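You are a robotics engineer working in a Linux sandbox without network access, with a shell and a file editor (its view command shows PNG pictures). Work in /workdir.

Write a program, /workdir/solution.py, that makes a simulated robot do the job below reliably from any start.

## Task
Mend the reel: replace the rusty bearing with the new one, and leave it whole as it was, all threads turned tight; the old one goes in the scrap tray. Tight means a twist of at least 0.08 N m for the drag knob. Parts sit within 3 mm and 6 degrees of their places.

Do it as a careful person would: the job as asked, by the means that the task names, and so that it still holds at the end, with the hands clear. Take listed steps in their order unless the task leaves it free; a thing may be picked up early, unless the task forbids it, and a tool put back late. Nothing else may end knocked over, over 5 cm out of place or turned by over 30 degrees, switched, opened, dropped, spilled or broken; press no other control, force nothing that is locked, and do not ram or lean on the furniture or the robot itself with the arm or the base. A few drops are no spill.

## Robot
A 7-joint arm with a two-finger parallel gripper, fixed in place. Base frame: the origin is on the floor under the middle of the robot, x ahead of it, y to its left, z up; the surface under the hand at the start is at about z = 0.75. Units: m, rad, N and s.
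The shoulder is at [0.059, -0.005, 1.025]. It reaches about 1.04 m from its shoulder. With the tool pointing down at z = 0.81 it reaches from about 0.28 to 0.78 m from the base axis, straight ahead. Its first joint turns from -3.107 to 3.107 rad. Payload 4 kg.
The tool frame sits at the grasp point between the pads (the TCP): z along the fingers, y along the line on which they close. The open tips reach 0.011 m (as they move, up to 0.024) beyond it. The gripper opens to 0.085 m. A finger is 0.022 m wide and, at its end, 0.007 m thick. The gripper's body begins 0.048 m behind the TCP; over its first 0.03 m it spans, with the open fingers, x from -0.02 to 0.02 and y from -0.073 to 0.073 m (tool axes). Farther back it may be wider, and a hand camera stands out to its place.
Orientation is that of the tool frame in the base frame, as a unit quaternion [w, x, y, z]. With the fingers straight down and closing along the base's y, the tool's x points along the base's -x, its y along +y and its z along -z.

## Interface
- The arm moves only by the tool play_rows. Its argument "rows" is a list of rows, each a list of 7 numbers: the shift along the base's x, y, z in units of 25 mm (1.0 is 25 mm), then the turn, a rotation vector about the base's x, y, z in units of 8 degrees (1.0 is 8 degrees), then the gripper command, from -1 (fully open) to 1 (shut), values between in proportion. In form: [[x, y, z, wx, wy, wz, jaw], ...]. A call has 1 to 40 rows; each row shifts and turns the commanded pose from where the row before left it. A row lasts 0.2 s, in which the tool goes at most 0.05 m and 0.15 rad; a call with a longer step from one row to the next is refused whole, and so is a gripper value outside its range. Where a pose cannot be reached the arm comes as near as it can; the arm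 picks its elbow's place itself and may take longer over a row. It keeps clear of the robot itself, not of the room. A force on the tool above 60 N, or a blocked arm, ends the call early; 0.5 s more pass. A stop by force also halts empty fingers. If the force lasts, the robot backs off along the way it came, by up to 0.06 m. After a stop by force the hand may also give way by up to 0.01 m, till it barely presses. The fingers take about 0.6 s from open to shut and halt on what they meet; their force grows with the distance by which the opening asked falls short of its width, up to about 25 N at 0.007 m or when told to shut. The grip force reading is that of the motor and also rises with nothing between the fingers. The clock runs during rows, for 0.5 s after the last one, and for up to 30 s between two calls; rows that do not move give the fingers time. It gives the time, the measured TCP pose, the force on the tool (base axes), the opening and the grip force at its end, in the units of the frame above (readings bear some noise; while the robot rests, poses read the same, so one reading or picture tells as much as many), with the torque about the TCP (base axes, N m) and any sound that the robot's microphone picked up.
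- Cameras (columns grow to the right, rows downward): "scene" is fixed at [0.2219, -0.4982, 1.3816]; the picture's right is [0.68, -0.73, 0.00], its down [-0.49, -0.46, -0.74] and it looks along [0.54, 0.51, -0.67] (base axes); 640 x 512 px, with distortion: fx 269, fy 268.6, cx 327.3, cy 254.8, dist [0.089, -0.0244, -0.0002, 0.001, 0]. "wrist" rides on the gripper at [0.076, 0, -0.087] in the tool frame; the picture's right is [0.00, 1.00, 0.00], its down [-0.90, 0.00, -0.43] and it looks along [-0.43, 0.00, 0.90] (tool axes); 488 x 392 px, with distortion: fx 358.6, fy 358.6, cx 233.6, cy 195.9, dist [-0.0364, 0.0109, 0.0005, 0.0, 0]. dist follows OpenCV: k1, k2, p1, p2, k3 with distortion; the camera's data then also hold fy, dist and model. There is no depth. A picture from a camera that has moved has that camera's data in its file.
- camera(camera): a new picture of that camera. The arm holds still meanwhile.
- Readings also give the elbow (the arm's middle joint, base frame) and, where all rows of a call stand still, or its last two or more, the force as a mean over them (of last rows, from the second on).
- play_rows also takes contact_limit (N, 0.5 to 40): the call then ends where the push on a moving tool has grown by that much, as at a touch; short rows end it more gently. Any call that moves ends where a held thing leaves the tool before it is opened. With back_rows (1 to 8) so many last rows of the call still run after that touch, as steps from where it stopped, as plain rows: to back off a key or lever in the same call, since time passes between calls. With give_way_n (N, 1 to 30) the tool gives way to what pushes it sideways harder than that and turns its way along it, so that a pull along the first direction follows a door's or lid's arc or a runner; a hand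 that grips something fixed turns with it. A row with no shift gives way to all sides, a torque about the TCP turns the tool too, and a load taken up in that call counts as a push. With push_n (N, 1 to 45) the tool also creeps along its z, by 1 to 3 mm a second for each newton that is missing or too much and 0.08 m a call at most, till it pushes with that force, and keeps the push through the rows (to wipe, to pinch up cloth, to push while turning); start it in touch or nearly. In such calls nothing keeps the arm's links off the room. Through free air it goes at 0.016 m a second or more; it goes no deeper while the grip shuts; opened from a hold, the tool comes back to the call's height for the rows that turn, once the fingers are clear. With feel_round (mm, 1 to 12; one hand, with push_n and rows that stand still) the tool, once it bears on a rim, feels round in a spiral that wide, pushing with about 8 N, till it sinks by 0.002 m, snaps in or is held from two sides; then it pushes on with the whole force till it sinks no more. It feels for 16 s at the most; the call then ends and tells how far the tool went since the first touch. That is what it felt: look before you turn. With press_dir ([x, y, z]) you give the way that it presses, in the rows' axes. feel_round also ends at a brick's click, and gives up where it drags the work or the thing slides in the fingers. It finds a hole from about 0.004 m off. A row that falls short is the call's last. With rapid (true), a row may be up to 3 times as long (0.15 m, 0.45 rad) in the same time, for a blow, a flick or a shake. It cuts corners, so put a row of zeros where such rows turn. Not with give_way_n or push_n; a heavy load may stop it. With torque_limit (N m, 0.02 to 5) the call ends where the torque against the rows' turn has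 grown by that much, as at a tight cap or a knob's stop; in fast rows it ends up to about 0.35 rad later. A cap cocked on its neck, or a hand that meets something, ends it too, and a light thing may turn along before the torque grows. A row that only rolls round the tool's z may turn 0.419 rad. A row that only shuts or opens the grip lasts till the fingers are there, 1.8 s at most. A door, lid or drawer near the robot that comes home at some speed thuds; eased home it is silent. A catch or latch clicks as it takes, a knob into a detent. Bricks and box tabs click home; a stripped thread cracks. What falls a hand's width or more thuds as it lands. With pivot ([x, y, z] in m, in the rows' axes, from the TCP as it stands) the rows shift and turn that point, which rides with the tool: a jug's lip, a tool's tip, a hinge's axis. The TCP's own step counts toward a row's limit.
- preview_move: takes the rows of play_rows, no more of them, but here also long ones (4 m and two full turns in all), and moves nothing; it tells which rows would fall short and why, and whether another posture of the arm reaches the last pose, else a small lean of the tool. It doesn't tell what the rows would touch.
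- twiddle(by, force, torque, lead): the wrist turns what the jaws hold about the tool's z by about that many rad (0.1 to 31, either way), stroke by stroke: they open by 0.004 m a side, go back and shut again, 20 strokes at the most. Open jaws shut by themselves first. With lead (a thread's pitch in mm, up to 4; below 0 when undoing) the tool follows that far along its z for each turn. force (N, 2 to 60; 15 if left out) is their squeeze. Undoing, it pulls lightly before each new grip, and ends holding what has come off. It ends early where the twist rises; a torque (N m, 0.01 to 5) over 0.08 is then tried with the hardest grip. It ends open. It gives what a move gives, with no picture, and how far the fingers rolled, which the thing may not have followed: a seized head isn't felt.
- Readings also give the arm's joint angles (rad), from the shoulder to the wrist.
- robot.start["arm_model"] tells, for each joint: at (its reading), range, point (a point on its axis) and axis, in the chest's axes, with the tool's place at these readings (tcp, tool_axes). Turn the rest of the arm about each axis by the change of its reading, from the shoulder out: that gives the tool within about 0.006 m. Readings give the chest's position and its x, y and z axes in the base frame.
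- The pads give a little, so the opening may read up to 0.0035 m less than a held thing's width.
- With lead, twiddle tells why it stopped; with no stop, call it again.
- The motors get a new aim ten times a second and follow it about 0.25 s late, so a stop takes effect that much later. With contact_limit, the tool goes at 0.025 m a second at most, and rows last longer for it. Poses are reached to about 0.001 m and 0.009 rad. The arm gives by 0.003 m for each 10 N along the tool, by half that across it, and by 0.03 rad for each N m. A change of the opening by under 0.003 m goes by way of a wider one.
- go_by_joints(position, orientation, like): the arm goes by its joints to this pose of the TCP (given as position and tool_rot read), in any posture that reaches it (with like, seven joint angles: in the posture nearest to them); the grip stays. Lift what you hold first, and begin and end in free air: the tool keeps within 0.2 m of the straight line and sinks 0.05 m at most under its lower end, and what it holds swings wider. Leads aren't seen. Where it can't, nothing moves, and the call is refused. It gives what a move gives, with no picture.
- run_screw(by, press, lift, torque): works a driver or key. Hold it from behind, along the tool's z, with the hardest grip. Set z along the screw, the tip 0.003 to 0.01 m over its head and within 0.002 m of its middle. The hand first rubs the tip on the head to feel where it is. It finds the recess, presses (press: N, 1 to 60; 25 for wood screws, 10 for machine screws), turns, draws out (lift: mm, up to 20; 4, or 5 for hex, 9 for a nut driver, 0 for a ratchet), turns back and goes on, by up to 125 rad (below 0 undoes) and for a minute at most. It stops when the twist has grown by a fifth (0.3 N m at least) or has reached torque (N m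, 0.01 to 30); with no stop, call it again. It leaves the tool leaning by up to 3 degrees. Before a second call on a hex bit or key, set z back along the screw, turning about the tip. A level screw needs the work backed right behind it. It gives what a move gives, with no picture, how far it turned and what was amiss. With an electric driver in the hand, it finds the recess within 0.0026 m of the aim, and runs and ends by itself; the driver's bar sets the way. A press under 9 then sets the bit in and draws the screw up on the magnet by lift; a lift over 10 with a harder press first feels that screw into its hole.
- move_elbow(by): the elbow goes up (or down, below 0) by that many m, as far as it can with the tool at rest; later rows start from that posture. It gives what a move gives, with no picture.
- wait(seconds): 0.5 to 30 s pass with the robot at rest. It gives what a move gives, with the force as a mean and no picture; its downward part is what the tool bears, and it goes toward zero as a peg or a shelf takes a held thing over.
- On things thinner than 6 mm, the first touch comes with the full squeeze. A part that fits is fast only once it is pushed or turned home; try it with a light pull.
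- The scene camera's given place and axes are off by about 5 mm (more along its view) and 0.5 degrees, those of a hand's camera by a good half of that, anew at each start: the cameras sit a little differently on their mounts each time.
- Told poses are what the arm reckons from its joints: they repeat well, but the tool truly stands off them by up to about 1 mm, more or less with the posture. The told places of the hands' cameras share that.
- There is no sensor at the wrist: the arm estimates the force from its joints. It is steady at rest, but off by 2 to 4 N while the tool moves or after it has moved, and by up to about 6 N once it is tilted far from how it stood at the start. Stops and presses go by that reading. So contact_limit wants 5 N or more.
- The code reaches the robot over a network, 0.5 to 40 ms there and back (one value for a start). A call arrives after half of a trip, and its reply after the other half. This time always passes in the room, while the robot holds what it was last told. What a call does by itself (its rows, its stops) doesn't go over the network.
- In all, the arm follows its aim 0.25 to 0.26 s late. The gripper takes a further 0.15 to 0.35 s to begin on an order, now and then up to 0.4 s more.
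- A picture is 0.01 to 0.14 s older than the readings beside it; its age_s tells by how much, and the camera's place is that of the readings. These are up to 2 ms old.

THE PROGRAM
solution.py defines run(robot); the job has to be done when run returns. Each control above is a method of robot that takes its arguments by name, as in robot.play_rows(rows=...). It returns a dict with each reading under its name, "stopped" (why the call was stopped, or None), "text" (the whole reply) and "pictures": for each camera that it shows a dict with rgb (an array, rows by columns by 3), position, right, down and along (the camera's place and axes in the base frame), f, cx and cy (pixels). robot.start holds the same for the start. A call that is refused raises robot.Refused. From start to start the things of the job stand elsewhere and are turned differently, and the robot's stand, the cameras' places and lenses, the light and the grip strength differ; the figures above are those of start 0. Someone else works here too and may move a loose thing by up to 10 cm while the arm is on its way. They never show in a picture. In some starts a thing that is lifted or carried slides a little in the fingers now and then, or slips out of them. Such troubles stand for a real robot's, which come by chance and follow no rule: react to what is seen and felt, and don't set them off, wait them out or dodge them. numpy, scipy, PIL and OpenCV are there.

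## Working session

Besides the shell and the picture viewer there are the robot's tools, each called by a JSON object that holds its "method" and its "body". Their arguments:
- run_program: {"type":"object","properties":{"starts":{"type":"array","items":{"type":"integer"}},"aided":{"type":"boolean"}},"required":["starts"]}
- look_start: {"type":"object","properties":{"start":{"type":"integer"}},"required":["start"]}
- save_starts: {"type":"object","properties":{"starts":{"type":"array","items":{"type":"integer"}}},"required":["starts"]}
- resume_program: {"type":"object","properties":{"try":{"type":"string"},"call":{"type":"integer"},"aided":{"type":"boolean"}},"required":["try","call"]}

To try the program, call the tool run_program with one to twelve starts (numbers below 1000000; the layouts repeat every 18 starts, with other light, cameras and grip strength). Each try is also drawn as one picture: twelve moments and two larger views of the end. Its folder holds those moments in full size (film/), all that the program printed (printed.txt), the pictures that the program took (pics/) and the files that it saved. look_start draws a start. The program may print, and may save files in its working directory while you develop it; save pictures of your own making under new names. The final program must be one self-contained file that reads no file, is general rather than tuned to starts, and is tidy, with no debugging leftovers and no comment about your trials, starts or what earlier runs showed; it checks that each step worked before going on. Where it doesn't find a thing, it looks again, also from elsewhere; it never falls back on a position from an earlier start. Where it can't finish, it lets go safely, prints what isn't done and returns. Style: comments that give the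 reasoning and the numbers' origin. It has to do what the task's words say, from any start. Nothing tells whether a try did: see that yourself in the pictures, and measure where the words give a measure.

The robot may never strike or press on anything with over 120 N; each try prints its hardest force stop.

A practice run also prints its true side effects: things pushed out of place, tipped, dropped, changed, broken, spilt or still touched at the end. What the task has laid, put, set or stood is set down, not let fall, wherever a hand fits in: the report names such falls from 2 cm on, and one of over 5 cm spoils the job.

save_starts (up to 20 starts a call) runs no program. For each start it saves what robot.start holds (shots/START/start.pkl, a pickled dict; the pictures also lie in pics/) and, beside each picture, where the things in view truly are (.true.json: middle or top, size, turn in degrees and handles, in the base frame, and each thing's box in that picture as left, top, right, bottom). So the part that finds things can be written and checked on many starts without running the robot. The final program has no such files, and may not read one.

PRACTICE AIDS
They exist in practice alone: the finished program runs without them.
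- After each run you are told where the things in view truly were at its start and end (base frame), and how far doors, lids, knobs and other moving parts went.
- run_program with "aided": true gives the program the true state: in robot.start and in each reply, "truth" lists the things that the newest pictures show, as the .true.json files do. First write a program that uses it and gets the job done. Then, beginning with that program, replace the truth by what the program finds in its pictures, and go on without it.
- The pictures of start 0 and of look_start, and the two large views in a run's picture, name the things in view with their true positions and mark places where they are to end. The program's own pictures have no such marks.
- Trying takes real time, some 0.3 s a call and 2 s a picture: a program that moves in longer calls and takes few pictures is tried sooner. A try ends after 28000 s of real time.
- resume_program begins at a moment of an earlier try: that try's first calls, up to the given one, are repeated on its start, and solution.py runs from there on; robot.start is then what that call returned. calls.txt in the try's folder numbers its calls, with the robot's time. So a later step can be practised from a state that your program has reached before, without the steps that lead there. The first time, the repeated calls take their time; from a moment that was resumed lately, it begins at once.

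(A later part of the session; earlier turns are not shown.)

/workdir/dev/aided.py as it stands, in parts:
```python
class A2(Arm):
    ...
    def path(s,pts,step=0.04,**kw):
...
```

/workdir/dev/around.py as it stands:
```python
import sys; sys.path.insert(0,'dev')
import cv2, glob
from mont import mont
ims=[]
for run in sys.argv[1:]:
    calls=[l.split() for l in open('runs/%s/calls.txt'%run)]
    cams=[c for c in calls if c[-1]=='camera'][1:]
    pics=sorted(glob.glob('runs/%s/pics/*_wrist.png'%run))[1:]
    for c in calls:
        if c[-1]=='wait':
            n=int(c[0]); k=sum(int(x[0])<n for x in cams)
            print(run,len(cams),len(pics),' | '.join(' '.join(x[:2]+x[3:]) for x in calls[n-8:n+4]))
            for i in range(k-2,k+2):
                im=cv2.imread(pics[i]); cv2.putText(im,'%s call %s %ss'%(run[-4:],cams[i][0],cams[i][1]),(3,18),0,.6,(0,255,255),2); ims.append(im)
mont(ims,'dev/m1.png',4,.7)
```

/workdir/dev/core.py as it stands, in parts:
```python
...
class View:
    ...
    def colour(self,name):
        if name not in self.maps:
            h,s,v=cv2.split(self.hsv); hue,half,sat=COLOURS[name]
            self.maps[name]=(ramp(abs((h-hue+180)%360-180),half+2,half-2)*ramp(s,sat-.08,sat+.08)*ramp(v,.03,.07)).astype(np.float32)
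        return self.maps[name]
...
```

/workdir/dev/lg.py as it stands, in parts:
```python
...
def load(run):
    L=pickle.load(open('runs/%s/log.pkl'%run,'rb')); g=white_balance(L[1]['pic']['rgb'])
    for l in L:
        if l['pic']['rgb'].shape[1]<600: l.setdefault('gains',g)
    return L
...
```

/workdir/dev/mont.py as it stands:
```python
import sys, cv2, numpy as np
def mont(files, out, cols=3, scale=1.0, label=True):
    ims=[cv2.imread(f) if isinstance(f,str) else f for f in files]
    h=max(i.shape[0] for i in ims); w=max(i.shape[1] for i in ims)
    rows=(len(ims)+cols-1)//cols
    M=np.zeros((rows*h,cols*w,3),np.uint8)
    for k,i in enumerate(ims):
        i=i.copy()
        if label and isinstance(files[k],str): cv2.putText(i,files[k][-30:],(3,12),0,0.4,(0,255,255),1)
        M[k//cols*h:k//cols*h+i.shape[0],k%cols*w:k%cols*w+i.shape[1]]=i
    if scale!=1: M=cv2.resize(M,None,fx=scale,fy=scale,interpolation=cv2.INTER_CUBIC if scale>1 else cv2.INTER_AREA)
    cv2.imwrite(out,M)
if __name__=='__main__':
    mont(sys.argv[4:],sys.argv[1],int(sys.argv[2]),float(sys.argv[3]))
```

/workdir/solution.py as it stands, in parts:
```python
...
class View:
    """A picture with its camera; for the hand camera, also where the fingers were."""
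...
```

View /workdir/dev/m1.png

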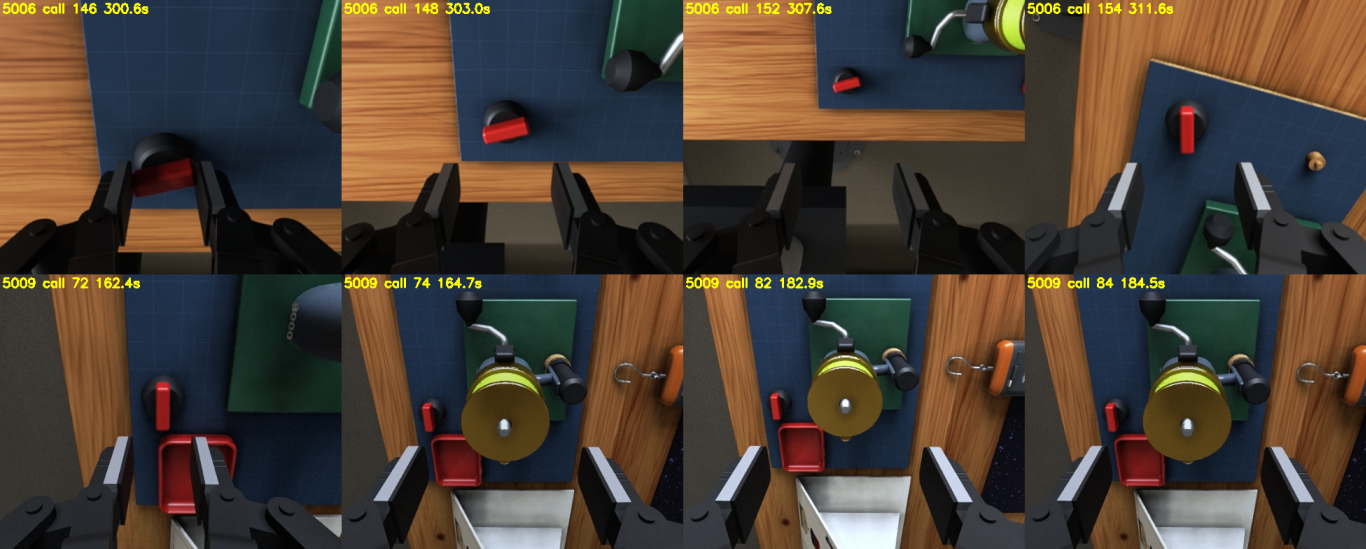

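{"method": "run_program", "body": {"starts": [6012,6013,6014,6015,6016,6017,6018,6019,6020,6021,6022,6023], "aided": false}}

```text
start 6012: the program ran to its end; ended at 427 s after 205 calls; force stops 0; side effects: none; picture: runs/043_start6012/film.png
truly, at the start (base frame, m): new bearing middle [0.66, -0.135, 0.771], turned -90.0 degrees; reel spool middle [0.625, -0.27, 0.89], turned -90.0 degrees; drag knob middle [0.625, -0.27, 0.927], turned -90.0 degrees; scrap tray top [0.56, -0.405, 0.764], turned -90.0 degrees
truly, at the end (base frame, m): reel spool middle [0.625, -0.27, 0.89], turned -90.0 degrees; drag knob middle [0.625, -0.27, 0.927], turned 89.0 degrees; rusty bearing middle [0.56, -0.404, 0.767], turned -90.0 degrees; scrap tray top [0.56, -0.405, 0.764], turned -90.0 degrees; fishing reel middle [0.639, -0.267, 0.842], turned -90.0 degrees; reel work board middle [0.615, -0.27, 0.761], turned -90.0 degrees; scrap tray middle [0.56, -0.405, 0.768], turned -90.0 degrees; scale hook middle [0.781, -0.283, 0.757], turned to -0.1 degrees (shut -100.0, open 100.0)
truly, parts that move: scale hook turns from -100 (shut) to 100 (open) degrees: -0.1 at the start, -0.1 to -0.1 on the way, -0.1 at the end; battery lid turns from 0 (shut) to 120 (open) degrees: -0 at the start, -0 to -0 on the way, -0 at the end; scale power button slides from 0 (shut) to 2 (open) mm: -0 at the start, -0 to -0 on the way, -0 at the end; scale zero button slides from 0 (shut) to 2 (open) mm: -0 at the start, -0 to -0 on the way, -0 at the end; scale unit button slides from 0 (shut) to 2 (open) mm: -0 at the start, -0 to -0 on the way, -0 at the end; scale ring turns from -100 (shut) to 100 (open) degrees: 15.1 at the start, 15.1 to 15.1 on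 the way, 15.1 at the end; load stem slides from -1 (shut) to 6 (open) mm: -0 at the start, -0 to -0 on the way, -0 at the end; battery lid catch turns from 0 (shut) to 30 (open) degrees: -0 at the start, -0 to -0 on the way, -0 at the end
The reel is mended, and the rusty bearing lies in the tray.

start 6013: the program ran to its end; ended at 409 s after 187 calls; force stops 0; side effects: none; picture: runs/043_start6013/film.png
truly, at the start (base frame, m): new bearing middle [0.61, -0.235, 0.771], turned -90.0 degrees; reel spool middle [0.575, -0.37, 0.89], turned -90.0 degrees; drag knob middle [0.575, -0.37, 0.927], turned -90.0 degrees; scrap tray top [0.51, -0.505, 0.764], turned -90.0 degrees
truly, at the end (base frame, m): reel spool middle [0.576, -0.371, 0.89], turned -90.0 degrees; drag knob middle [0.575, -0.371, 0.927], turned -90.0 degrees; rusty bearing middle [0.51, -0.505, 0.767], turned -90.0 degrees; scrap tray top [0.51, -0.506, 0.764], turned -90.0 degrees; fishing reel middle [0.589, -0.367, 0.842], turned -90.0 degrees; reel work board middle [0.565, -0.371, 0.761], turned -90.0 degrees; scrap tray middle [0.51, -0.506, 0.768], turned -90.0 degrees; scale hook middle [0.731, -0.383, 0.757], turned to -0.1 degrees (shut -100.0, open 100.0)
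truly, parts that move: scale hook turns from -100 (shut) to 100 (open) degrees: -0.1 at the start, -0.1 to -0.1 on the way, -0.1 at the end; battery lid turns from 0 (shut) to 120 (open) degrees: -0 at the start, -0 to -0 on the way, -0 at the end; scale power button slides from 0 (shut) to 2 (open) mm: -0 at the start, -0 to -0 on the way, -0 at the end; scale zero button slides from 0 (shut) to 2 (open) mm: -0 at the start, -0 to -0 on the way, -0 at the end; scale unit button slides from 0 (shut) to 2 (open) mm: -0 at the start, -0 to -0 on the way, -0 at the end; load stem slides from -1 (shut) to 6 (open) mm: -0 at the start, -0 to -0 on the way, -0 at the end; battery lid catch turns from 0 (shut) to 30 (open) degrees: -0 at the start, -0 to -0 on the way, -0 at the end; scale ring turns from -100 (shut) to 100 (open) degrees: 15.1 at the start, 15.1 to 15.1 on the way, 15.1 at the end
The reel is mended, and the rusty bearing lies in the tray.

start 6014: the program ran to its end; ended at 403 s after 204 calls; force stops 0; side effects: none; picture: runs/043_start6014/film.png
truly, at the start (base frame, m): new bearing middle [0.51, -0.135, 0.771], turned -90.0 degrees; reel spool middle [0.475, -0.27, 0.89], turned -90.0 degrees; drag knob middle [0.475, -0.27, 0.927], turned -90.0 degrees; scrap tray top [0.41, -0.405, 0.764], turned -90.0 degrees
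truly, at the end (base frame, m): reel spool middle [0.474, -0.269, 0.89], turned -90.0 degrees; drag knob middle [0.474, -0.27, 0.927], turned -90.0 degrees; rusty bearing middle [0.41, -0.403, 0.767], turned -90.0 degrees; scrap tray top [0.41, -0.405, 0.764], turned -90.0 degrees; fishing reel middle [0.488, -0.266, 0.842], turned -90.0 degrees; reel work board middle [0.464, -0.27, 0.761], turned -90.0 degrees; scrap tray middle [0.41, -0.405, 0.768], turned -90.0 degrees; scale hook middle [0.631, -0.283, 0.757], turned to -0.1 degrees (shut -100.0, open 100.0)
truly, parts that move: scale hook turns from -100 (shut) to 100 (open) degrees: -0.1 at the start, -0.1 to -0.1 on the way, -0.1 at the end; battery lid turns from 0 (shut) to 120 (open) degrees: -0 at the start, -0 to -0 on the way, -0 at the end; scale power button slides from 0 (shut) to 2 (open) mm: -0 at the start, -0 to -0 on the way, -0 at the end; scale zero button slides from 0 (shut) to 2 (open) mm: -0 at the start, -0 to -0 on the way, -0 at the end; scale unit button slides from 0 (shut) to 2 (open) mm: -0 at the start, -0 to -0 on the way, -0 at the end; scale ring turns from -100 (shut) to 100 (open) degrees: 15.1 at the start, 15.1 to 15.1 on the way, 15.1 at the end; load stem slides from -1 (shut) to 6 (open) mm: -0 at the start, -0 to -0 on the way, -0 at the end; battery lid catch turns from 0 (shut) to 30 (open) degrees: -0 at the start, -0 to -0 on the way, -0 at the end
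The reel is mended, and the rusty bearing lies in the tray.

start 6015: the program ran to its end; ended at 392 s after 190 calls; force stops 0; side effects: none; picture: runs/043_start6015/film.png
truly, at the start (base frame, m): new bearing middle [0.56, -0.235, 0.771], turned -90.0 degrees; reel spool middle [0.525, -0.37, 0.89], turned -90.0 degrees; drag knob middle [0.525, -0.37, 0.927], turned -90.0 degrees; scrap tray top [0.46, -0.505, 0.764], turned -90.0 degrees; fishing reel middle [0.539, -0.366, 0.842], turned -90.0 degrees; reel work board middle [0.515, -0.37, 0.761], turned -90.0 degrees
truly, at the end (base frame, m): reel spool middle [0.525, -0.369, 0.89], turned -91.0 degrees; drag knob middle [0.524, -0.369, 0.927], turned -90.0 degrees; rusty bearing middle [0.459, -0.503, 0.767], turned -89.0 degrees; scrap tray top [0.46, -0.505, 0.764], turned -90.0 degrees; fishing reel middle [0.538, -0.366, 0.842], turned -90.0 degrees; reel work board middle [0.515, -0.37, 0.761], turned -90.0 degrees; scrap tray middle [0.46, -0.505, 0.768], turned -90.0 degrees; scale hook middle [0.681, -0.383, 0.757], turned to -0.1 degrees (shut -100.0, open 100.0); battery lid middle [0.75, -0.384, 0.778], turned to -0.0 degrees (shut 0.0, open 120.0)
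truly, parts that move: scale hook turns from -100 (shut) to 100 (open) degrees: -0.1 at the start, -0.1 to -0.1 on the way, -0.1 at the end; battery lid turns from 0 (shut) to 120 (open) degrees: -0 at the start, -0 to -0 on the way, -0 at the end; scale power button slides from 0 (shut) to 2 (open) mm: -0 at the start, -0 to -0 on the way, -0 at the end; scale zero button slides from 0 (shut) to 2 (open) mm: -0 at the start, -0 to -0 on the way, -0 at the end; scale unit button slides from 0 (shut) to 2 (open) mm: -0 at the start, -0 to -0 on the way, -0 at the end; scale ring turns from -100 (shut) to 100 (open) degrees: 15.1 at the start, 15.1 to 15.1 on the way, 15.1 at the end; load stem slides from -1 (shut) to 6 (open) mm: -0 at the start, -0 to -0 on the way, -0 at the end; battery lid catch turns from 0 (shut) to 30 (open) degrees: -0 at the start, -0 to -0 on the way, -0 at the end
The reel is mended, and the rusty bearing lies in the tray.

start 6016: the program ran to its end; ended at 389 s after 188 calls; force stops 0; side effects: none; picture: runs/043_start6016/film.png
truly, at the start (base frame, m): new bearing middle [0.56, -0.235, 0.771], turned -90.0 degrees; reel spool middle [0.525, -0.37, 0.89], turned -90.0 degrees; drag knob middle [0.525, -0.37, 0.927], turned -90.0 degrees; scrap tray top [0.46, -0.505, 0.764], turned -90.0 degrees; fishing reel middle [0.539, -0.366, 0.842], turned -90.0 degrees; scrap tray middle [0.46, -0.505, 0.768], turned -90.0 degrees; reel work board middle [0.515, -0.37, 0.761], turned -90.0 degrees
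truly, at the end (base frame, m): reel spool middle [0.526, -0.37, 0.89], turned -90.0 degrees; drag knob middle [0.526, -0.37, 0.927], turned -90.0 degrees; rusty bearing middle [0.462, -0.503, 0.767], turned -90.0 degrees; scrap tray top [0.46, -0.505, 0.764], turned -90.0 degrees; fishing reel middle [0.54, -0.366, 0.842], turned -90.0 degrees; reel work board middle [0.515, -0.37, 0.761], turned -90.0 degrees; scrap tray middle [0.46, -0.505, 0.768], turned -90.0 degrees; scale hook middle [0.681, -0.383, 0.757], turned to -0.1 degrees (shut -100.0, open 100.0); battery lid middle [0.75, -0.384, 0.778], turned to -0.0 degrees (shut 0.0, open 120.0)
truly, parts that move: scale hook turns from -100 (shut) to 100 (open) degrees: -0.1 at the start, -0.1 to -0.1 on the way, -0.1 at the end; battery lid turns from 0 (shut) to 120 (open) degrees: -0 at the start, -0 to -0 on the way, -0 at the end; scale power button slides from 0 (shut) to 2 (open) mm: -0 at the start, -0 to -0 on the way, -0 at the end; scale zero button slides from 0 (shut) to 2 (open) mm: -0 at the start, -0 to -0 on the way, -0 at the end; scale unit button slides from 0 (shut) to 2 (open) mm: -0 at the start, -0 to -0 on the way, -0 at the end; load stem slides from -1 (shut) to 6 (open) mm: -0 at the start, -0 to -0 on the way, -0 at the end; battery lid catch turns from 0 (shut) to 30 (open) degrees: -0 at the start, -0 to -0 on the way, -0 at the end; scale ring turns from -100 (shut) to 100 (open) degrees: 15.1 at the start, 15.1 to 15.1 on the way, 15.1 at the end
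The reel is mended, and the rusty bearing lies in the tray.

start 6017: the program ran to its end; ended at 440 s after 187 calls; force stops 0; side effects: none; picture: runs/043_start6017/film.png
truly, at the start (base frame, m): new bearing middle [0.66, -0.235, 0.771], turned -90.0 degrees; reel spool middle [0.625, -0.37, 0.89], turned -90.0 degrees; drag knob middle [0.625, -0.37, 0.927], turned -90.0 degrees; scrap tray top [0.56, -0.505, 0.764], turned -90.0 degrees
truly, at the end (base frame, m): reel spool middle [0.624, -0.37, 0.89], turned -91.0 degrees; drag knob middle [0.624, -0.37, 0.927], turned -90.0 degrees; rusty bearing middle [0.561, -0.502, 0.767], turned -90.0 degrees; scrap tray top [0.56, -0.505, 0.764], turned -90.0 degrees; fishing reel middle [0.638, -0.366, 0.842], turned -90.0 degrees; reel work board middle [0.615, -0.37, 0.761], turned -90.0 degrees; scrap tray middle [0.56, -0.505, 0.768], turned -90.0 degrees; scale hook middle [0.781, -0.383, 0.757], turned to -0.1 degrees (shut -100.0, open 100.0)
truly, parts that move: scale hook turns from -100 (shut) to 100 (open) degrees: -0.1 at the start, -0.1 to -0.1 on the way, -0.1 at the end; battery lid turns from 0 (shut) to 120 (open) degrees: -0 at the start, -0 to -0 on the way, -0 at the end; scale power button slides from 0 (shut) to 2 (open) mm: -0 at the start, -0 to -0 on the way, -0 at the end; scale zero button slides from 0 (shut) to 2 (open) mm: -0 at the start, -0 to -0 on the way, -0 at the end; scale unit button slides from 0 (shut) to 2 (open) mm: -0 at the start, -0 to -0 on the way, -0 at the end; scale ring turns from -100 (shut) to 100 (open) degrees: 15.1 at the start, 15.1 to 15.1 on the way, 15.1 at the end; load stem slides from -1 (shut) to 6 (open) mm: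 -0 at the start, -0 to -0 on the way, -0 at the end; battery lid catch turns from 0 (shut) to 30 (open) degrees: -0 at the start, -0 to -0 on the way, -0 at the end
The reel is mended, and the rusty bearing lies in the tray.

start 6018: the program ran to its end; ended at 432 s after 198 calls; force stops 0; side effects: none; picture: runs/043_start6018/film.png
truly, at the start (base frame, m): new bearing middle [0.61, -0.285, 0.771], turned -90.0 degrees; reel spool middle [0.575, -0.42, 0.89], turned -90.0 degrees; drag knob middle [0.575, -0.42, 0.927], turned -90.0 degrees; scrap tray top [0.51, -0.555, 0.764], turned -90.0 degrees; fishing reel middle [0.589, -0.417, 0.842], turned -90.0 degrees; reel work board middle [0.565, -0.42, 0.761], turned -90.0 degrees
truly, at the end (base frame, m): reel spool middle [0.575, -0.42, 0.89], turned -90.0 degrees; drag knob middle [0.575, -0.42, 0.927], turned -90.0 degrees; rusty bearing middle [0.51, -0.553, 0.767], turned -90.0 degrees; scrap tray top [0.51, -0.555, 0.764], turned -90.0 degrees; fishing reel middle [0.589, -0.417, 0.842], turned -90.0 degrees; reel work board middle [0.565, -0.42, 0.761], turned -90.0 degrees; scrap tray middle [0.51, -0.555, 0.768], turned -90.0 degrees; scale hook middle [0.731, -0.433, 0.757], turned to -0.1 degrees (shut -100.0, open 100.0); battery lid middle [0.8, -0.435, 0.778], turned to -0.0 degrees (shut 0.0, open 120.0)
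truly, parts that move: scale hook turns from -100 (shut) to 100 (open) degrees: -0.1 at the start, -0.1 to -0.1 on the way, -0.1 at the end; battery lid turns from 0 (shut) to 120 (open) degrees: -0 at the start, -0 to -0 on the way, -0 at the end; scale power button slides from 0 (shut) to 2 (open) mm: -0 at the start, -0 to -0 on the way, -0 at the end; scale zero button slides from 0 (shut) to 2 (open) mm: -0 at the start, -0 to -0 on the way, -0 at the end; scale unit button slides from 0 (shut) to 2 (open) mm: -0 at the start, -0 to -0 on the way, -0 at the end; scale ring turns from -100 (shut) to 100 (open) degrees: 15.1 at the start, 15.1 to 15.1 on the way, 15.1 at the end; load stem slides from -1 (shut) to 6 (open) mm: -0 at the start, -0 to -0 on the way, -0 at the end; battery lid catch turns from 0 (shut) to 30 (open) degrees: -0 at the start, -0 to -0 on the way, -0 at the end
The reel is mended, and the rusty bearing lies in the tray.

start 6019: the program ran to its end; ended at 455 s after 219 calls; force stops 0; side effects: none; picture: runs/043_start6019/film.png
truly, at the start (base frame, m): new bearing middle [0.56, -0.135, 0.771], turned -90.0 degrees; reel spool middle [0.525, -0.27, 0.89], turned -90.0 degrees; drag knob middle [0.525, -0.27, 0.927], turned -90.0 degrees; scrap tray top [0.46, -0.405, 0.764], turned -90.0 degrees
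truly, at the end (base frame, m): reel spool middle [0.526, -0.27, 0.89], turned -89.0 degrees; drag knob middle [0.526, -0.27, 0.927], turned 90.0 degrees; rusty bearing middle [0.461, -0.404, 0.767], turned -89.0 degrees; scrap tray top [0.461, -0.405, 0.764], turned -90.0 degrees; fishing reel middle [0.54, -0.267, 0.842], turned -90.0 degrees; reel work board middle [0.515, -0.27, 0.761], turned -90.0 degrees; scrap tray middle [0.461, -0.405, 0.768], turned -90.0 degrees; scale hook middle [0.681, -0.283, 0.757], turned to -0.1 degrees (shut -100.0, open 100.0)
truly, parts that move: scale hook turns from -100 (shut) to 100 (open) degrees: -0.1 at the start, -0.1 to -0.1 on the way, -0.1 at the end; battery lid turns from 0 (shut) to 120 (open) degrees: -0 at the start, -0 to -0 on the way, -0 at the end; scale zero button slides from 0 (shut) to 2 (open) mm: -0 at the start, -0 to -0 on the way, -0 at the end; scale power button slides from 0 (shut) to 2 (open) mm: -0 at the start, -0 to -0 on the way, -0 at the end; scale unit button slides from 0 (shut) to 2 (open) mm: -0 at the start, -0 to -0 on the way, -0 at the end; scale ring turns from -100 (shut) to 100 (open) degrees: 15.1 at the start, 15.1 to 15.1 on the way, 15.1 at the end; load stem slides from -1 (shut) to 6 (open) mm: -0 at the start, -0 to -0 on the way, -0 at the end; battery lid catch turns from 0 (shut) to 30 (open) degrees: -0 at the start, -0 to -0 on the way, -0 at the end
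The reel is mended, and the rusty bearing lies in the tray.

start 6020: the program ran to its end; ended at 403 s after 189 calls; force stops 0; side effects: none; picture: runs/043_start6020/film.png
truly, at the start (base frame, m): new bearing middle [0.61, -0.235, 0.771], turned -90.0 degrees; reel spool middle [0.575, -0.37, 0.89], turned -90.0 degrees; drag knob middle [0.575, -0.37, 0.927], turned -90.0 degrees; scrap tray top [0.51, -0.505, 0.764], turned -90.0 degrees
truly, at the end (base frame, m): reel spool middle [0.575, -0.37, 0.89], turned -90.0 degrees; drag knob middle [0.575, -0.37, 0.927], turned -90.0 degrees; rusty bearing middle [0.509, -0.505, 0.767], turned -90.0 degrees; scrap tray top [0.51, -0.505, 0.764], turned -90.0 degrees; fishing reel middle [0.589, -0.367, 0.842], turned -90.0 degrees; reel work board middle [0.565, -0.37, 0.761], turned -90.0 degrees; scrap tray middle [0.51, -0.505, 0.768], turned -90.0 degrees; scale hook middle [0.731, -0.383, 0.757], turned to -0.1 degrees (shut -100.0, open 100.0)
truly, parts that move: scale hook turns from -100 (shut) to 100 (open) degrees: -0.1 at the start, -0.1 to -0.1 on the way, -0.1 at the end; battery lid turns from 0 (shut) to 120 (open) degrees: -0 at the start, -0 to -0 on the way, -0 at the end; scale power button slides from 0 (shut) to 2 (open) mm: -0 at the start, -0 to -0 on the way, -0 at the end; scale zero button slides from 0 (shut) to 2 (open) mm: -0 at the start, -0 to -0 on the way, -0 at the end; scale unit button slides from 0 (shut) to 2 (open) mm: -0 at the start, -0 to -0 on the way, -0 at the end; load stem slides from -1 (shut) to 6 (open) mm: -0 at the start, -0 to -0 on the way, -0 at the end; battery lid catch turns from 0 (shut) to 30 (open) degrees: -0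 at the start, -0 to -0 on the way, -0 at the end; scale ring turns from -100 (shut) to 100 (open) degrees: 15.1 at the start, 15.1 to 15.1 on the way, 15.1 at the end
The reel is mended, and the rusty bearing lies in the tray.

start 6021: the program ran to its end; ended at 421 s after 187 calls; force stops 0; side effects: none; picture: runs/043_start6021/film.png
truly, at the start (base frame, m): new bearing middle [0.71, -0.135, 0.771], turned -90.0 degrees; reel spool middle [0.675, -0.27, 0.89], turned -90.0 degrees; drag knob middle [0.675, -0.27, 0.927], turned -90.0 degrees; scrap tray top [0.61, -0.405, 0.764], turned -90.0 degrees
truly, at the end (base frame, m): reel spool middle [0.674, -0.269, 0.89], turned -90.0 degrees; drag knob middle [0.674, -0.27, 0.927], turned -90.0 degrees; rusty bearing middle [0.608, -0.405, 0.767], turned -90.0 degrees; scrap tray top [0.609, -0.405, 0.764], turned -90.0 degrees; fishing reel middle [0.688, -0.266, 0.842], turned -90.0 degrees; reel work board middle [0.664, -0.27, 0.761], turned -90.0 degrees; scrap tray middle [0.609, -0.405, 0.768], turned -90.0 degrees; scale hook middle [0.831, -0.283, 0.757], turned to -0.1 degrees (shut -100.0, open 100.0)
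truly, parts that move: scale hook turns from -100 (shut) to 100 (open) degrees: -0.1 at the start, -0.1 to -0.1 on the way, -0.1 at the end; battery lid turns from 0 (shut) to 120 (open) degrees: -0 at the start, -0 to -0 on the way, -0 at the end; scale power button slides from 0 (shut) to 2 (open) mm: -0 at the start, -0 to -0 on the way, -0 at the end; scale zero button slides from 0 (shut) to 2 (open) mm: -0 at the start, -0 to -0 on the way, -0 at the end; scale unit button slides from 0 (shut) to 2 (open) mm: -0 at the start, -0 to -0 on the way, -0 at the end; scale ring turns from -100 (shut) to 100 (open) degrees: 15.1 at the start, 15.1 to 15.1 on the way, 15.1 at the end; load stem slides from -1 (shut) to 6 (open) mm: -0 at the start, -0 to -0 on the way, -0 at the end; battery lid catch turns from 0 (shut) to 30 (open) degrees: -0 at the start, -0 to -0 on the way, -0 at the end
The reel is mended, and the rusty bearing lies in the tray.

start 6022: the program ran to its end; ended at 425 s after 191 calls; force stops 0; side effects: none; picture: runs/043_start6022/film.png
truly, at the start (base frame, m): new bearing middle [0.66, -0.185, 0.771], turned -90.0 degrees; reel spool middle [0.625, -0.32, 0.89], turned -90.0 degrees; drag knob middle [0.625, -0.32, 0.927], turned -90.0 degrees; scrap tray top [0.56, -0.455, 0.764], turned -90.0 degrees
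truly, at the end (base frame, m): reel spool middle [0.624, -0.32, 0.89], turned -90.0 degrees; drag knob middle [0.624, -0.32, 0.927], turned 90.0 degrees; rusty bearing middle [0.559, -0.454, 0.767], turned -90.0 degrees; scrap tray top [0.559, -0.455, 0.764], turned -90.0 degrees; fishing reel middle [0.638, -0.316, 0.842], turned -90.0 degrees; reel work board middle [0.615, -0.32, 0.761], turned -90.0 degrees; scrap tray middle [0.559, -0.455, 0.768], turned -90.0 degrees; scale hook middle [0.781, -0.333, 0.757], turned to -0.1 degrees (shut -100.0, open 100.0)
truly, parts that move: scale hook turns from -100 (shut) to 100 (open) degrees: -0.1 at the start, -0.1 to -0.1 on the way, -0.1 at the end; battery lid turns from 0 (shut) to 120 (open) degrees: -0 at the start, -0 to -0 on the way, -0 at the end; scale power button slides from 0 (shut) to 2 (open) mm: -0 at the start, -0 to -0 on the way, -0 at the end; scale zero button slides from 0 (shut) to 2 (open) mm: -0 at the start, -0 to -0 on the way, -0 at the end; scale unit button slides from 0 (shut) to 2 (open) mm: -0 at the start, -0 to -0 on the way, -0 at the end; scale ring turns from -100 (shut) to 100 (open) degrees: 15.1 at the start, 15.1 to 15.1 on the way, 15.1 at the end; load stem slides from -1 (shut) to 6 (open) mm: -0 at the start, -0 to -0 on the way, -0 at the end; battery lid catch turns from 0 (shut) to 30 (open) degrees: -0 at the start, -0 to -0 on the way, -0 at the end
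The reel is mended, and the rusty bearing lies in the tray.

start 6023: the program ran to its end; ended at 417 s after 188 calls; force stops 0; side effects: none; picture: runs/043_start6023/film.png
truly, at the start (base frame, m): new bearing middle [0.71, -0.135, 0.771], turned -90.0 degrees; reel spool middle [0.675, -0.27, 0.89], turned -90.0 degrees; drag knob middle [0.675, -0.27, 0.927], turned -90.0 degrees; scrap tray top [0.635, -0.099, 0.764], turned -166.0 degrees
truly, at the end (base frame, m): reel spool middle [0.674, -0.27, 0.89], turned -90.0 degrees; drag knob middle [0.674, -0.27, 0.927], turned -90.0 degrees; rusty bearing middle [0.634, -0.098, 0.767], turned -76.0 degrees; scrap tray top [0.635, -0.099, 0.764], turned -166.0 degrees; fishing reel middle [0.688, -0.266, 0.842], turned -90.0 degrees; reel work board middle [0.665, -0.27, 0.761], turned -90.0 degrees; scrap tray middle [0.635, -0.099, 0.768], turned -166.0 degrees; scale hook middle [0.831, -0.283, 0.757], turned to -0.1 degrees (shut -100.0, open 100.0)
truly, parts that move: scale hook turns from -100 (shut) to 100 (open) degrees: -0.1 at the start, -0.1 to -0.1 on the way, -0.1 at the end; battery lid turns from 0 (shut) to 120 (open) degrees: -0 at the start, -0 to -0 on the way, -0 at the end; scale power button slides from 0 (shut) to 2 (open) mm: -0 at the start, -0 to -0 on the way, -0 at the end; scale zero button slides from 0 (shut) to 2 (open) mm: -0 at the start, -0 to -0 on the way, -0 at the end; scale unit button slides from 0 (shut) to 2 (open) mm: -0 at the start, -0 to -0 on the way, -0 at the end; scale ring turns from -100 (shut) to 100 (open) degrees: 15.1 at the start, 15.1 to 15.1 on the way, 15.1 at the end; load stem slides from -1 (shut) to 6 (open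) mm: -0 at the start, -0 to -0 on the way, -0 at the end; battery lid catch turns from 0 (shut) to 30 (open) degrees: -0 at the start, -0 to -0 on the way, -0 at the end
The reel is mended, and the rusty bearing lies in the tray.
```

```bash
cd /workdir && grep -c " wait" runs/043_*/calls.txt | tr '\n' ' '; echo; for s in 6014 6019 6023; do echo $s; tail -n 7 runs/043_start$s/calls.txt | tr '\n' '|'; echo; done
python3 - <<'E'
import sys; sys.path.insert(0,'dev'); sys.path.insert(0,'.')
import cv2, glob, json, numpy as np
from mont import mont
import solution as S
ims=[]
for run in sorted(glob.glob('runs/043_*')):
    # last picture in which the blue seal shows near the middle, hand open above the shaft
    best=None
    for f in sorted(glob.glob(run+'/pics/*_wrist.png'))[1:]:
        j=json.load(open(f[:-4]+'.json')); rgb=cv2.imread(f)[...,::-1].copy()
        if not 1.02<j['position'][2]<1.05: continue
        v=S.View(dict(j,rgb=rgb))
        if v.colour['seal'][150:230,200:270].sum()>60: best=best or f
    im=cv2.imread(best)[110:290,150:330]; im=cv2.resize(im,None,fx=1.2,fy=1.2); cv2.putText(im,run[-4:]+' '+best[-13:-10],(3,16),0,.55,(0,255,255),2); ims.append(im)
mont(ims,'dev/m2.png',6,1)
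E
python3 dev/around.py $(cd runs; grep -l " wait" 043_*/calls.txt | cut -d/ -f1)
```

```text
runs/043_start6012/calls.txt:1 runs/043_start6013/calls.txt:0 runs/043_start6014/calls.txt:1 runs/043_start6015/calls.txt:0 runs/043_start6016/calls.txt:0 runs/043_start6017/calls.txt:0 runs/043_start6018/calls.txt:1 runs/043_start6019/calls.txt:2 runs/043_start6020/calls.txt:0 runs/043_start6021/calls.txt:0 runs/043_start6022/calls.txt:0 runs/043_start6023/calls.txt:0 
6014
198 390.4 s play_rows|199 391.1 s play_rows|200 391.8 s play_rows|201 393.7 s play_rows|202 393.7 s camera|203 394.9 s play_rows|204 403.4 s play_rows|
6019
213 440.7 s play_rows|214 441.4 s play_rows|215 442.7 s play_rows|216 444.8 s play_rows|217 444.8 s camera|218 446.0 s play_rows|219 454.5 s play_rows|
6023
182 404.0 s play_rows|183 404.7 s play_rows|184 405.5 s play_rows|185 407.4 s play_rows|186 407.4 s camera|187 408.8 s play_rows|188 416.7 s play_rows|
043_start6012 36 36 67 144.5 play_rows | 68 145.2 play_rows | 69 146.6 play_rows | 70 147.3 play_rows | 71 150.6 play_rows | 72 150.6 camera | 73 154.1 play_rows | 74 156.1 wait | 75 157.4 play_rows | 76 159.3 play_rows | 77 159.3 camera | 78 161.6 play_rows
043_start6014 35 35 76 151.8 play_rows | 77 153.7 play_rows | 78 154.9 play_rows | 79 155.8 play_rows | 80 157.2 play_rows | 81 158.1 play_rows | 82 163.1 play_rows | 83 165.1 wait | 84 166.8 play_rows | 85 168.1 play_rows | 86 168.2 camera | 87 169.6 play_rows
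043_start6018 34 34 73 163.0 camera | 74 165.3 play_rows | 75 165.3 camera | 76 166.7 play_rows | 77 170.4 play_rows | 78 172.0 play_rows | 79 177.2 play_rows | 80 179.2 wait | 81 180.9 play_rows | 82 182.3 play_rows | 83 182.3 camera | 84 183.8 play_rows
043_start6019 41 41 73 161.7 play_rows | 74 161.7 camera | 75 163.1 play_rows | 76 166.8 play_rows | 77 168.4 play_rows | 78 175.5 play_rows | 79 178.7 play_rows | 80 180.7 wait | 81 182.4 play_rows | 82 184.3 play_rows | 83 184.3 camera | 84 186.4 play_rows
043_start6019 41 41 127 256.9 camera | 128 258.3 play_rows | 129 262.0 play_rows | 130 262.0 camera | 131 263.7 play_rows | 132 265.8 play_rows | 133 267.7 play_rows | 134 269.7 wait | 135 271.2 play_rows | 136 272.3 play_rows | 137 272.3 camera | 138 274.3 play_rows
```

View /workdir/dev/m2.png

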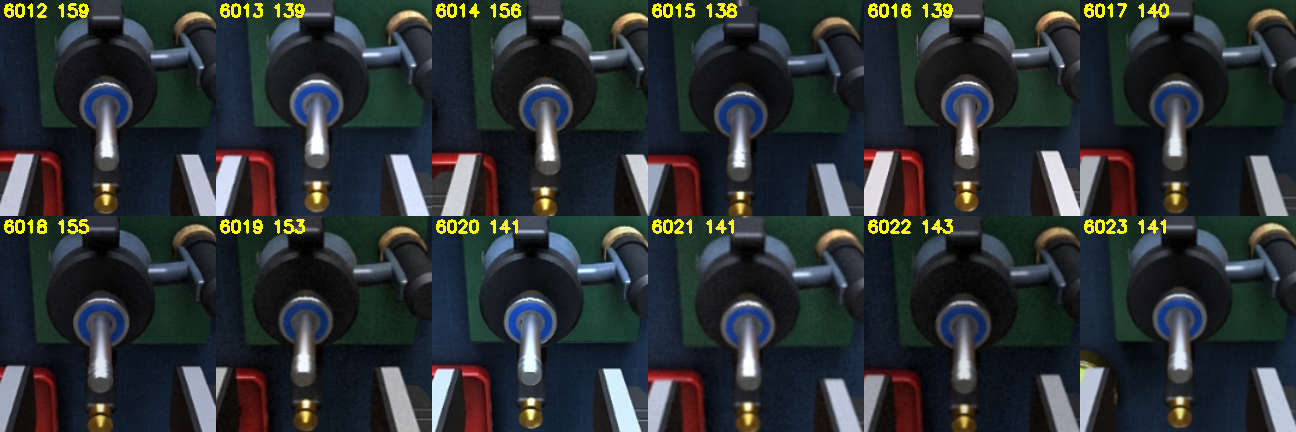

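View /workdir/dev/m1.png

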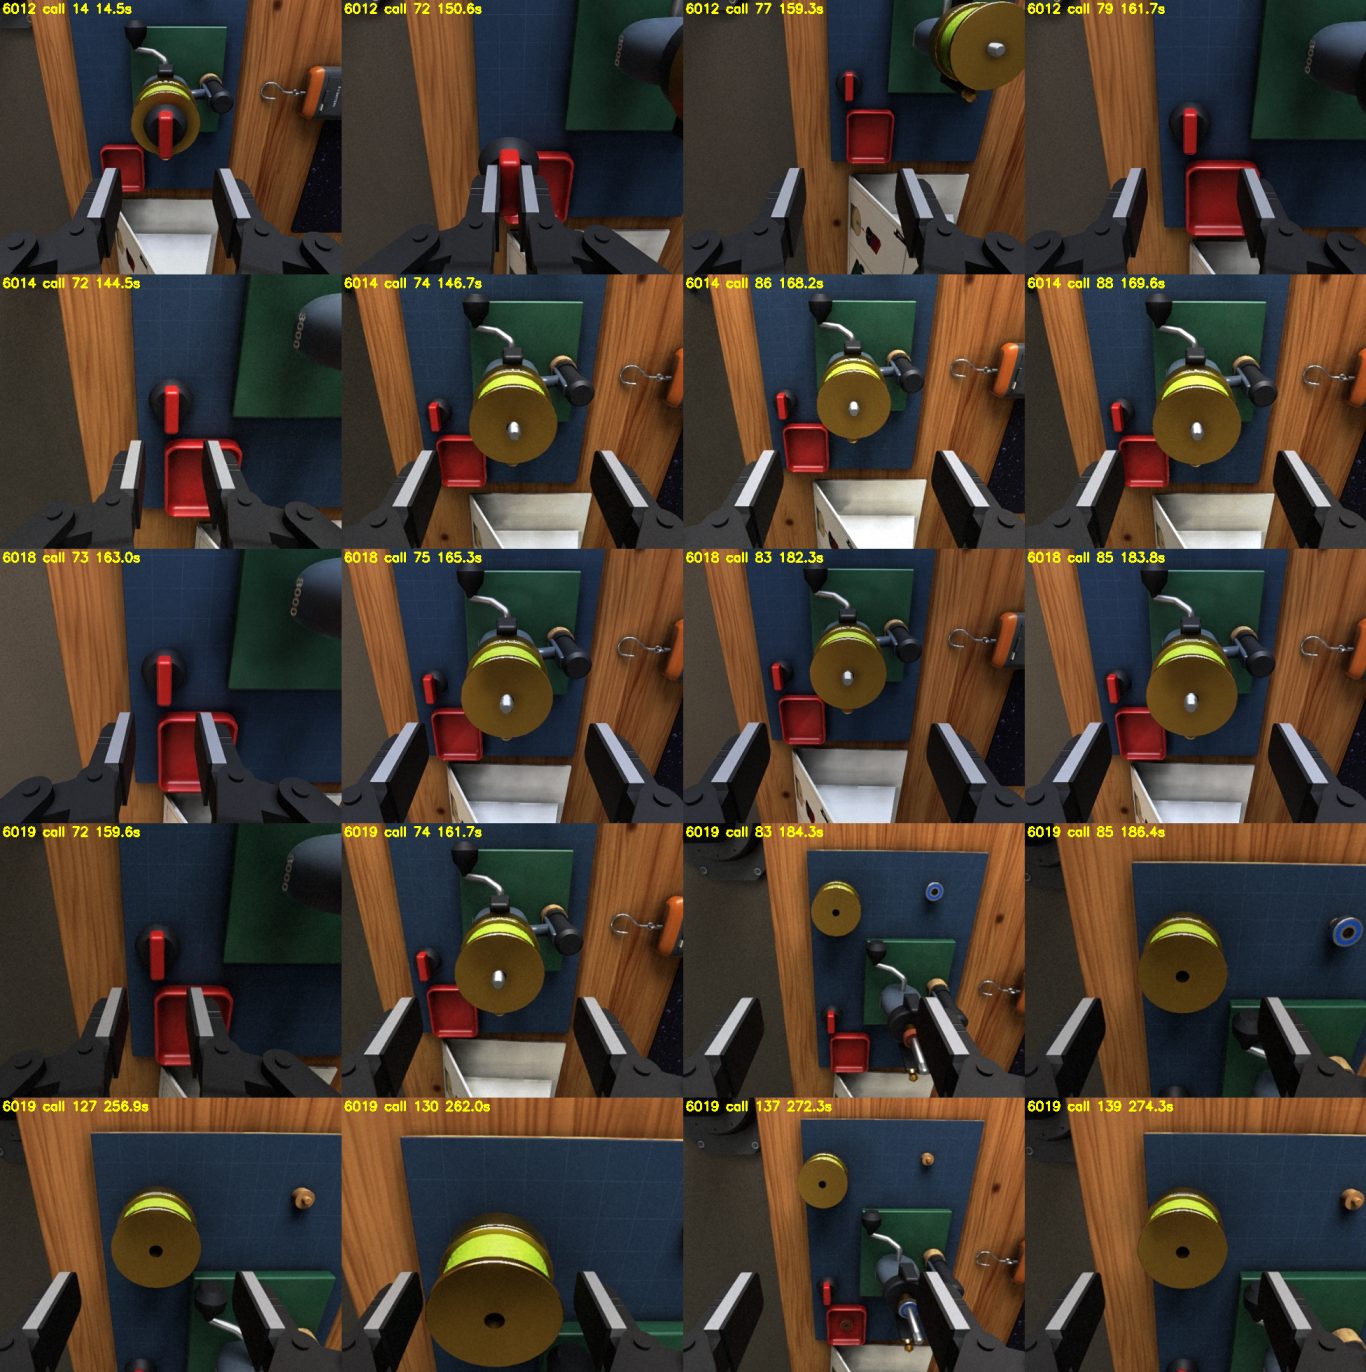

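View /workdir/runs/043_start6023/film.png

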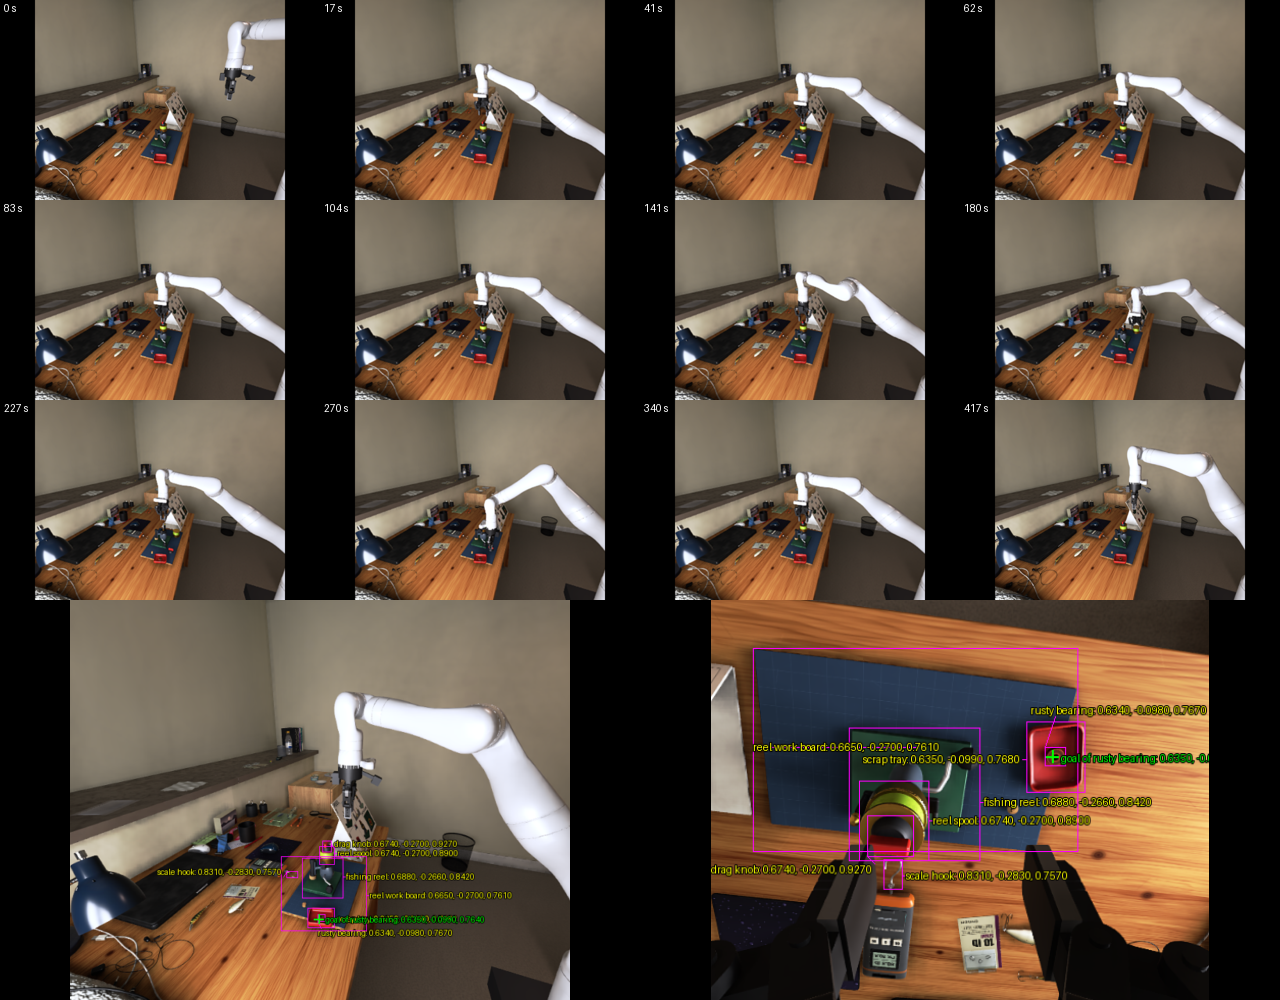

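```bash
cd /workdir && for r in $(ls -d runs/0[0-3]*/ | grep -v "runs/03[1-9]"); do [ -f $r/trace.txt ] || continue; grep -q DROP $r/trace.txt && continue; grep -H "EVENT.*left the" $r/trace.txt | cut -c6-150; done; echo; ls -d runs/0[0-2]*/ runs/030*/ | while read r; do [ -f $r/trace.txt ] && ! grep -q DROP $r/trace.txt && echo $r; done | cut -c6-8 | uniq -c | tr '\n' ' '; echo; grep -H "feel" runs/029*/printed.txt runs/030*/printed.txt runs/028*/printed.txt | cut -c6-140
```

```text
014_start0//trace.txt:324 657.6 EVENT withdraw/park/search:reel/travel 534.6 -227.7 1051.1 ['heard: thud, thud, thud', 'stopped in row 7: the hel
016_start5//trace.txt: 69 154.4 EVENT move:drag/park/touch_down 604.2 -219.4 834.8 ['stopped in row 3: the held thing left the tool; the commande
016_start5//trace.txt:133 262.1 EVENT move:spool/refit/approach:reel/travel 550.8 -270.9 982.6 ['stopped in row 7: the held thing left the tool; 
020_start112//trace.txt: 80 174.7 EVENT move:spool/fetch:spool 524.8 -371.6 948.3 ['stopped in row 11: the held thing left the tool; the commande

      1 014       3 015      10 016      12 018      12 020       1 021      12 029      12 030 
029_start135/printed.txt:134 287.8 feel drag knob -12.5 0.0 -31.5 true ('8.7 0.2 -38.3', 0)
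029_start146/printed.txt: 72 162.3 feel drag knob -0.0 0.0 -42.4 true ('-0.4 -0.5 -38.7', 0)
029_start149/printed.txt: 68 157.2 feel drag knob -5.4 0.0 -35.7 true ('0.3 -0.6 -39.8', 0)
029_start2004/printed.txt: 68 151.5 feel drag knob 0.6 0.0 -43.5 true ('0.3 -0.6 -42.1', 0)
029_start2004/printed.txt:120 249.2 feel spool 0.2 0.0 -45.7 true ('1.3 -0.4 -46.1', 0)
030_start151/printed.txt: 68 143.1 feel drag knob 0.3 0.0 -45.0 true ('-0.5 -0.1 -43.8', 1)
030_start152/printed.txt:100 210.1 feel old bearing -0.5 0.0 -16.8 true ('-0.4 0.8 -17.1', 0)
030_start154/printed.txt: 80 189.6 feel spool 0.2 0.0 -47.7 true ('-0.1 0.2 -48.5', 0)
030_start159/printed.txt:146 306.8 feel drag knob -0.6 0.0 -43.6 true ('-0.2 -0.0 -43.4', 0)grep: runs/028*/printed.txt: No such file or directory
```

```bash
cd /workdir && cp solution.py /tmp/solution_final_v10.py && cat > solution.py <<'E'
def run(robot):
    print(' | '.join(l for l in robot.start['text'].split('\n') if not l.startswith(('chest', 'elbow', 'joint'))))
    r = robot.camera(camera='wrist')
    print([(t['name'], t['centre'], t.get('tilt')) for t in r.get('truth', []) if t['name'] in ('reel spool', 'fishing reel') and 'centre' in t])
E
```

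```text
(no output)
```

{"method": "resume_program", "body": {"try": "043_start6014", "call": 80, "aided": true}}

```text
start 6014: the program ran to its end; ended at 157 s after 1 calls; force stops 0; side effects: reel spool is still touched; picture: runs/044_start6014/film.png
truly, at the start (base frame, m): new bearing middle [0.51, -0.135, 0.771], turned -90.0 degrees; reel spool middle [0.475, -0.27, 0.89], turned -90.0 degrees; drag knob middle [0.475, -0.27, 0.927], turned -90.0 degrees; scrap tray top [0.41, -0.405, 0.764], turned -90.0 degrees
truly, at the end (base frame, m): new bearing middle [0.509, -0.135, 0.771], turned -90.0 degrees; reel spool middle [0.474, -0.27, 0.891], turned -90.0 degrees; drag knob middle [0.382, -0.331, 0.773], turned -90.0 degrees; scrap tray top [0.409, -0.405, 0.764], turned -90.0 degrees; fishing reel middle [0.488, -0.267, 0.842], turned -90.0 degrees; reel work board middle [0.464, -0.27, 0.761], turned -90.0 degrees; scrap tray middle [0.409, -0.405, 0.768], turned -90.0 degrees; scale hook middle [0.631, -0.283, 0.757], turned to -0.1 degrees (shut -100.0, open 100.0); battery lid middle [0.7, -0.285, 0.778], turned to -0.0 degrees (shut 0.0, open 120.0); fish scale middle [0.755, -0.285, 0.764], turned -91.0 degrees; shad lure middle [0.734, -0.069, 0.757], turned -99.0 degrees; small link pack middle [0.767, -0.135, 0.754], turned -77.0 degrees; link pack lid middle [0.803, -0.129, 0.76], turned to -0.0 degrees (shut 0.0, open 170.0); mouse pad middle [0.809, -0.445, 0.751], turned -91.0 degrees; computer mouse middle [0.828, -0.423, 0.771], turned -80.0 degrees; leaflet middle [0.509, -0.69, 0.883], turned -90.0 degrees
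truly, parts that move: scale hook turns from -100 (shut) to 100 (open) degrees: -0.1 at the start, -0.1 to -0.1 on the way, -0.1 at the end; battery lid turns from 0 (shut) to 120 (open) degrees: -0 at the start, -0 to -0 on the way, -0 at the end; scale power button slides from 0 (shut) to 2 (open) mm: -0 at the start, -0 to -0 on the way, -0 at the end; scale zero button slides from 0 (shut) to 2 (open) mm: -0 at the start, -0 to -0 on the way, -0 at the end; scale unit button slides from 0 (shut) to 2 (open) mm: -0 at the start, -0 to -0 on the way, -0 at the end; link pack lid turns from 0 (shut) to 170 (open) degrees: -0 at the start, -0 to -0 on the way, -0 at the end
time_s: 157.2 | position: [0.4736, -0.2695, 0.9077] | tool_rot: [0.0, 0.705, 0.709, 0.0] | contact_force: [-1.8, -0.4, -1.5] | wrist_torque: [0.18, -0.37, -0.02] | opening: 0.0528 | finger_force: 28.9 | stopped in row 4: the force on the tool changed by as much as was asked; the commanded pose now lies on the row's line, as far along as the tool got
[('reel spool', [0.474, -0.27, 0.891], 0), ('fishing reel', [0.488, -0.267, 0.842], 0)]
```

{"method": "resume_program", "body": {"try": "043_start6014", "call": 82, "aided": true}}

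```text
start 6014: the program ran to its end; ended at 163 s after 1 calls; force stops 0; side effects: reel is still touched; picture: runs/045_start6014/film.png
truly, at the start (base frame, m): new bearing middle [0.51, -0.135, 0.771], turned -90.0 degrees; reel spool middle [0.475, -0.27, 0.89], turned -90.0 degrees; drag knob middle [0.475, -0.27, 0.927], turned -90.0 degrees; scrap tray top [0.41, -0.405, 0.764], turned -90.0 degrees
truly, at the end (base frame, m): new bearing middle [0.509, -0.135, 0.771], turned -90.0 degrees; reel spool middle [0.474, -0.27, 0.89], turned -90.0 degrees; drag knob middle [0.382, -0.331, 0.773], turned -90.0 degrees; scrap tray top [0.409, -0.405, 0.764], turned -90.0 degrees; fishing reel middle [0.488, -0.267, 0.842], turned -90.0 degrees; reel work board middle [0.464, -0.27, 0.761], turned -90.0 degrees; scrap tray middle [0.409, -0.405, 0.768], turned -90.0 degrees; scale hook middle [0.631, -0.283, 0.757], turned to -0.1 degrees (shut -100.0, open 100.0); scale ring middle [0.657, -0.284, 0.764], turned to 15.1 degrees (shut -100.0, open 100.0); load stem middle [0.668, -0.284, 0.764], slid to -0.0 (shut -0.001, open 0.006); battery lid middle [0.7, -0.285, 0.778], turned to -0.0 degrees (shut 0.0, open 120.0); fish scale middle [0.755, -0.285, 0.764], turned -91.0 degrees; shad lure middle [0.734, -0.069, 0.757], turned -99.0 degrees; small link pack middle [0.767, -0.135, 0.754], turned -77.0 degrees; link pack lid middle [0.803, -0.129, 0.76], turned to -0.0 degrees (shut 0.0, open 170.0); computer mouse middle [0.828, -0.423, 0.771], turned -80.0 degrees
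truly, parts that move: scale hook turns from -100 (shut) to 100 (open) degrees: -0.1 at the start, -0.1 to -0.1 on the way, -0.1 at the end; battery lid turns from 0 (shut) to 120 (open) degrees: -0 at the start, -0 to -0 on the way, -0 at the end; link pack lid turns from 0 (shut) to 170 (open) degrees: -0 at the start, -0 to -0 on the way, -0 at the end; scale ring turns from -100 (shut) to 100 (open) degrees: 15.1 at the start, 15.1 to 15.1 on the way, 15.1 at the end; load stem slides from -1 (shut) to 6 (open) mm: -0 at the start, -0 to -0 on the way, -0 at the end
time_s: 163.0 | position: [0.4741, -0.2694, 0.9422] | tool_rot: [0.001, 0.705, 0.709, 0.001] | contact_force: [-2.9, 0.4, -1.0] | wrist_torque: [0.13, -0.22, -0.12] | opening: 0.0077 | finger_force: 29.1 | stopped in row 22: the force on the tool changed by as much as was asked; the commanded pose now lies on the row's line, as far along as the tool got
[('reel spool', [0.474, -0.27, 0.89], 0), ('fishing reel', [0.488, -0.267, 0.842], 0)]
```

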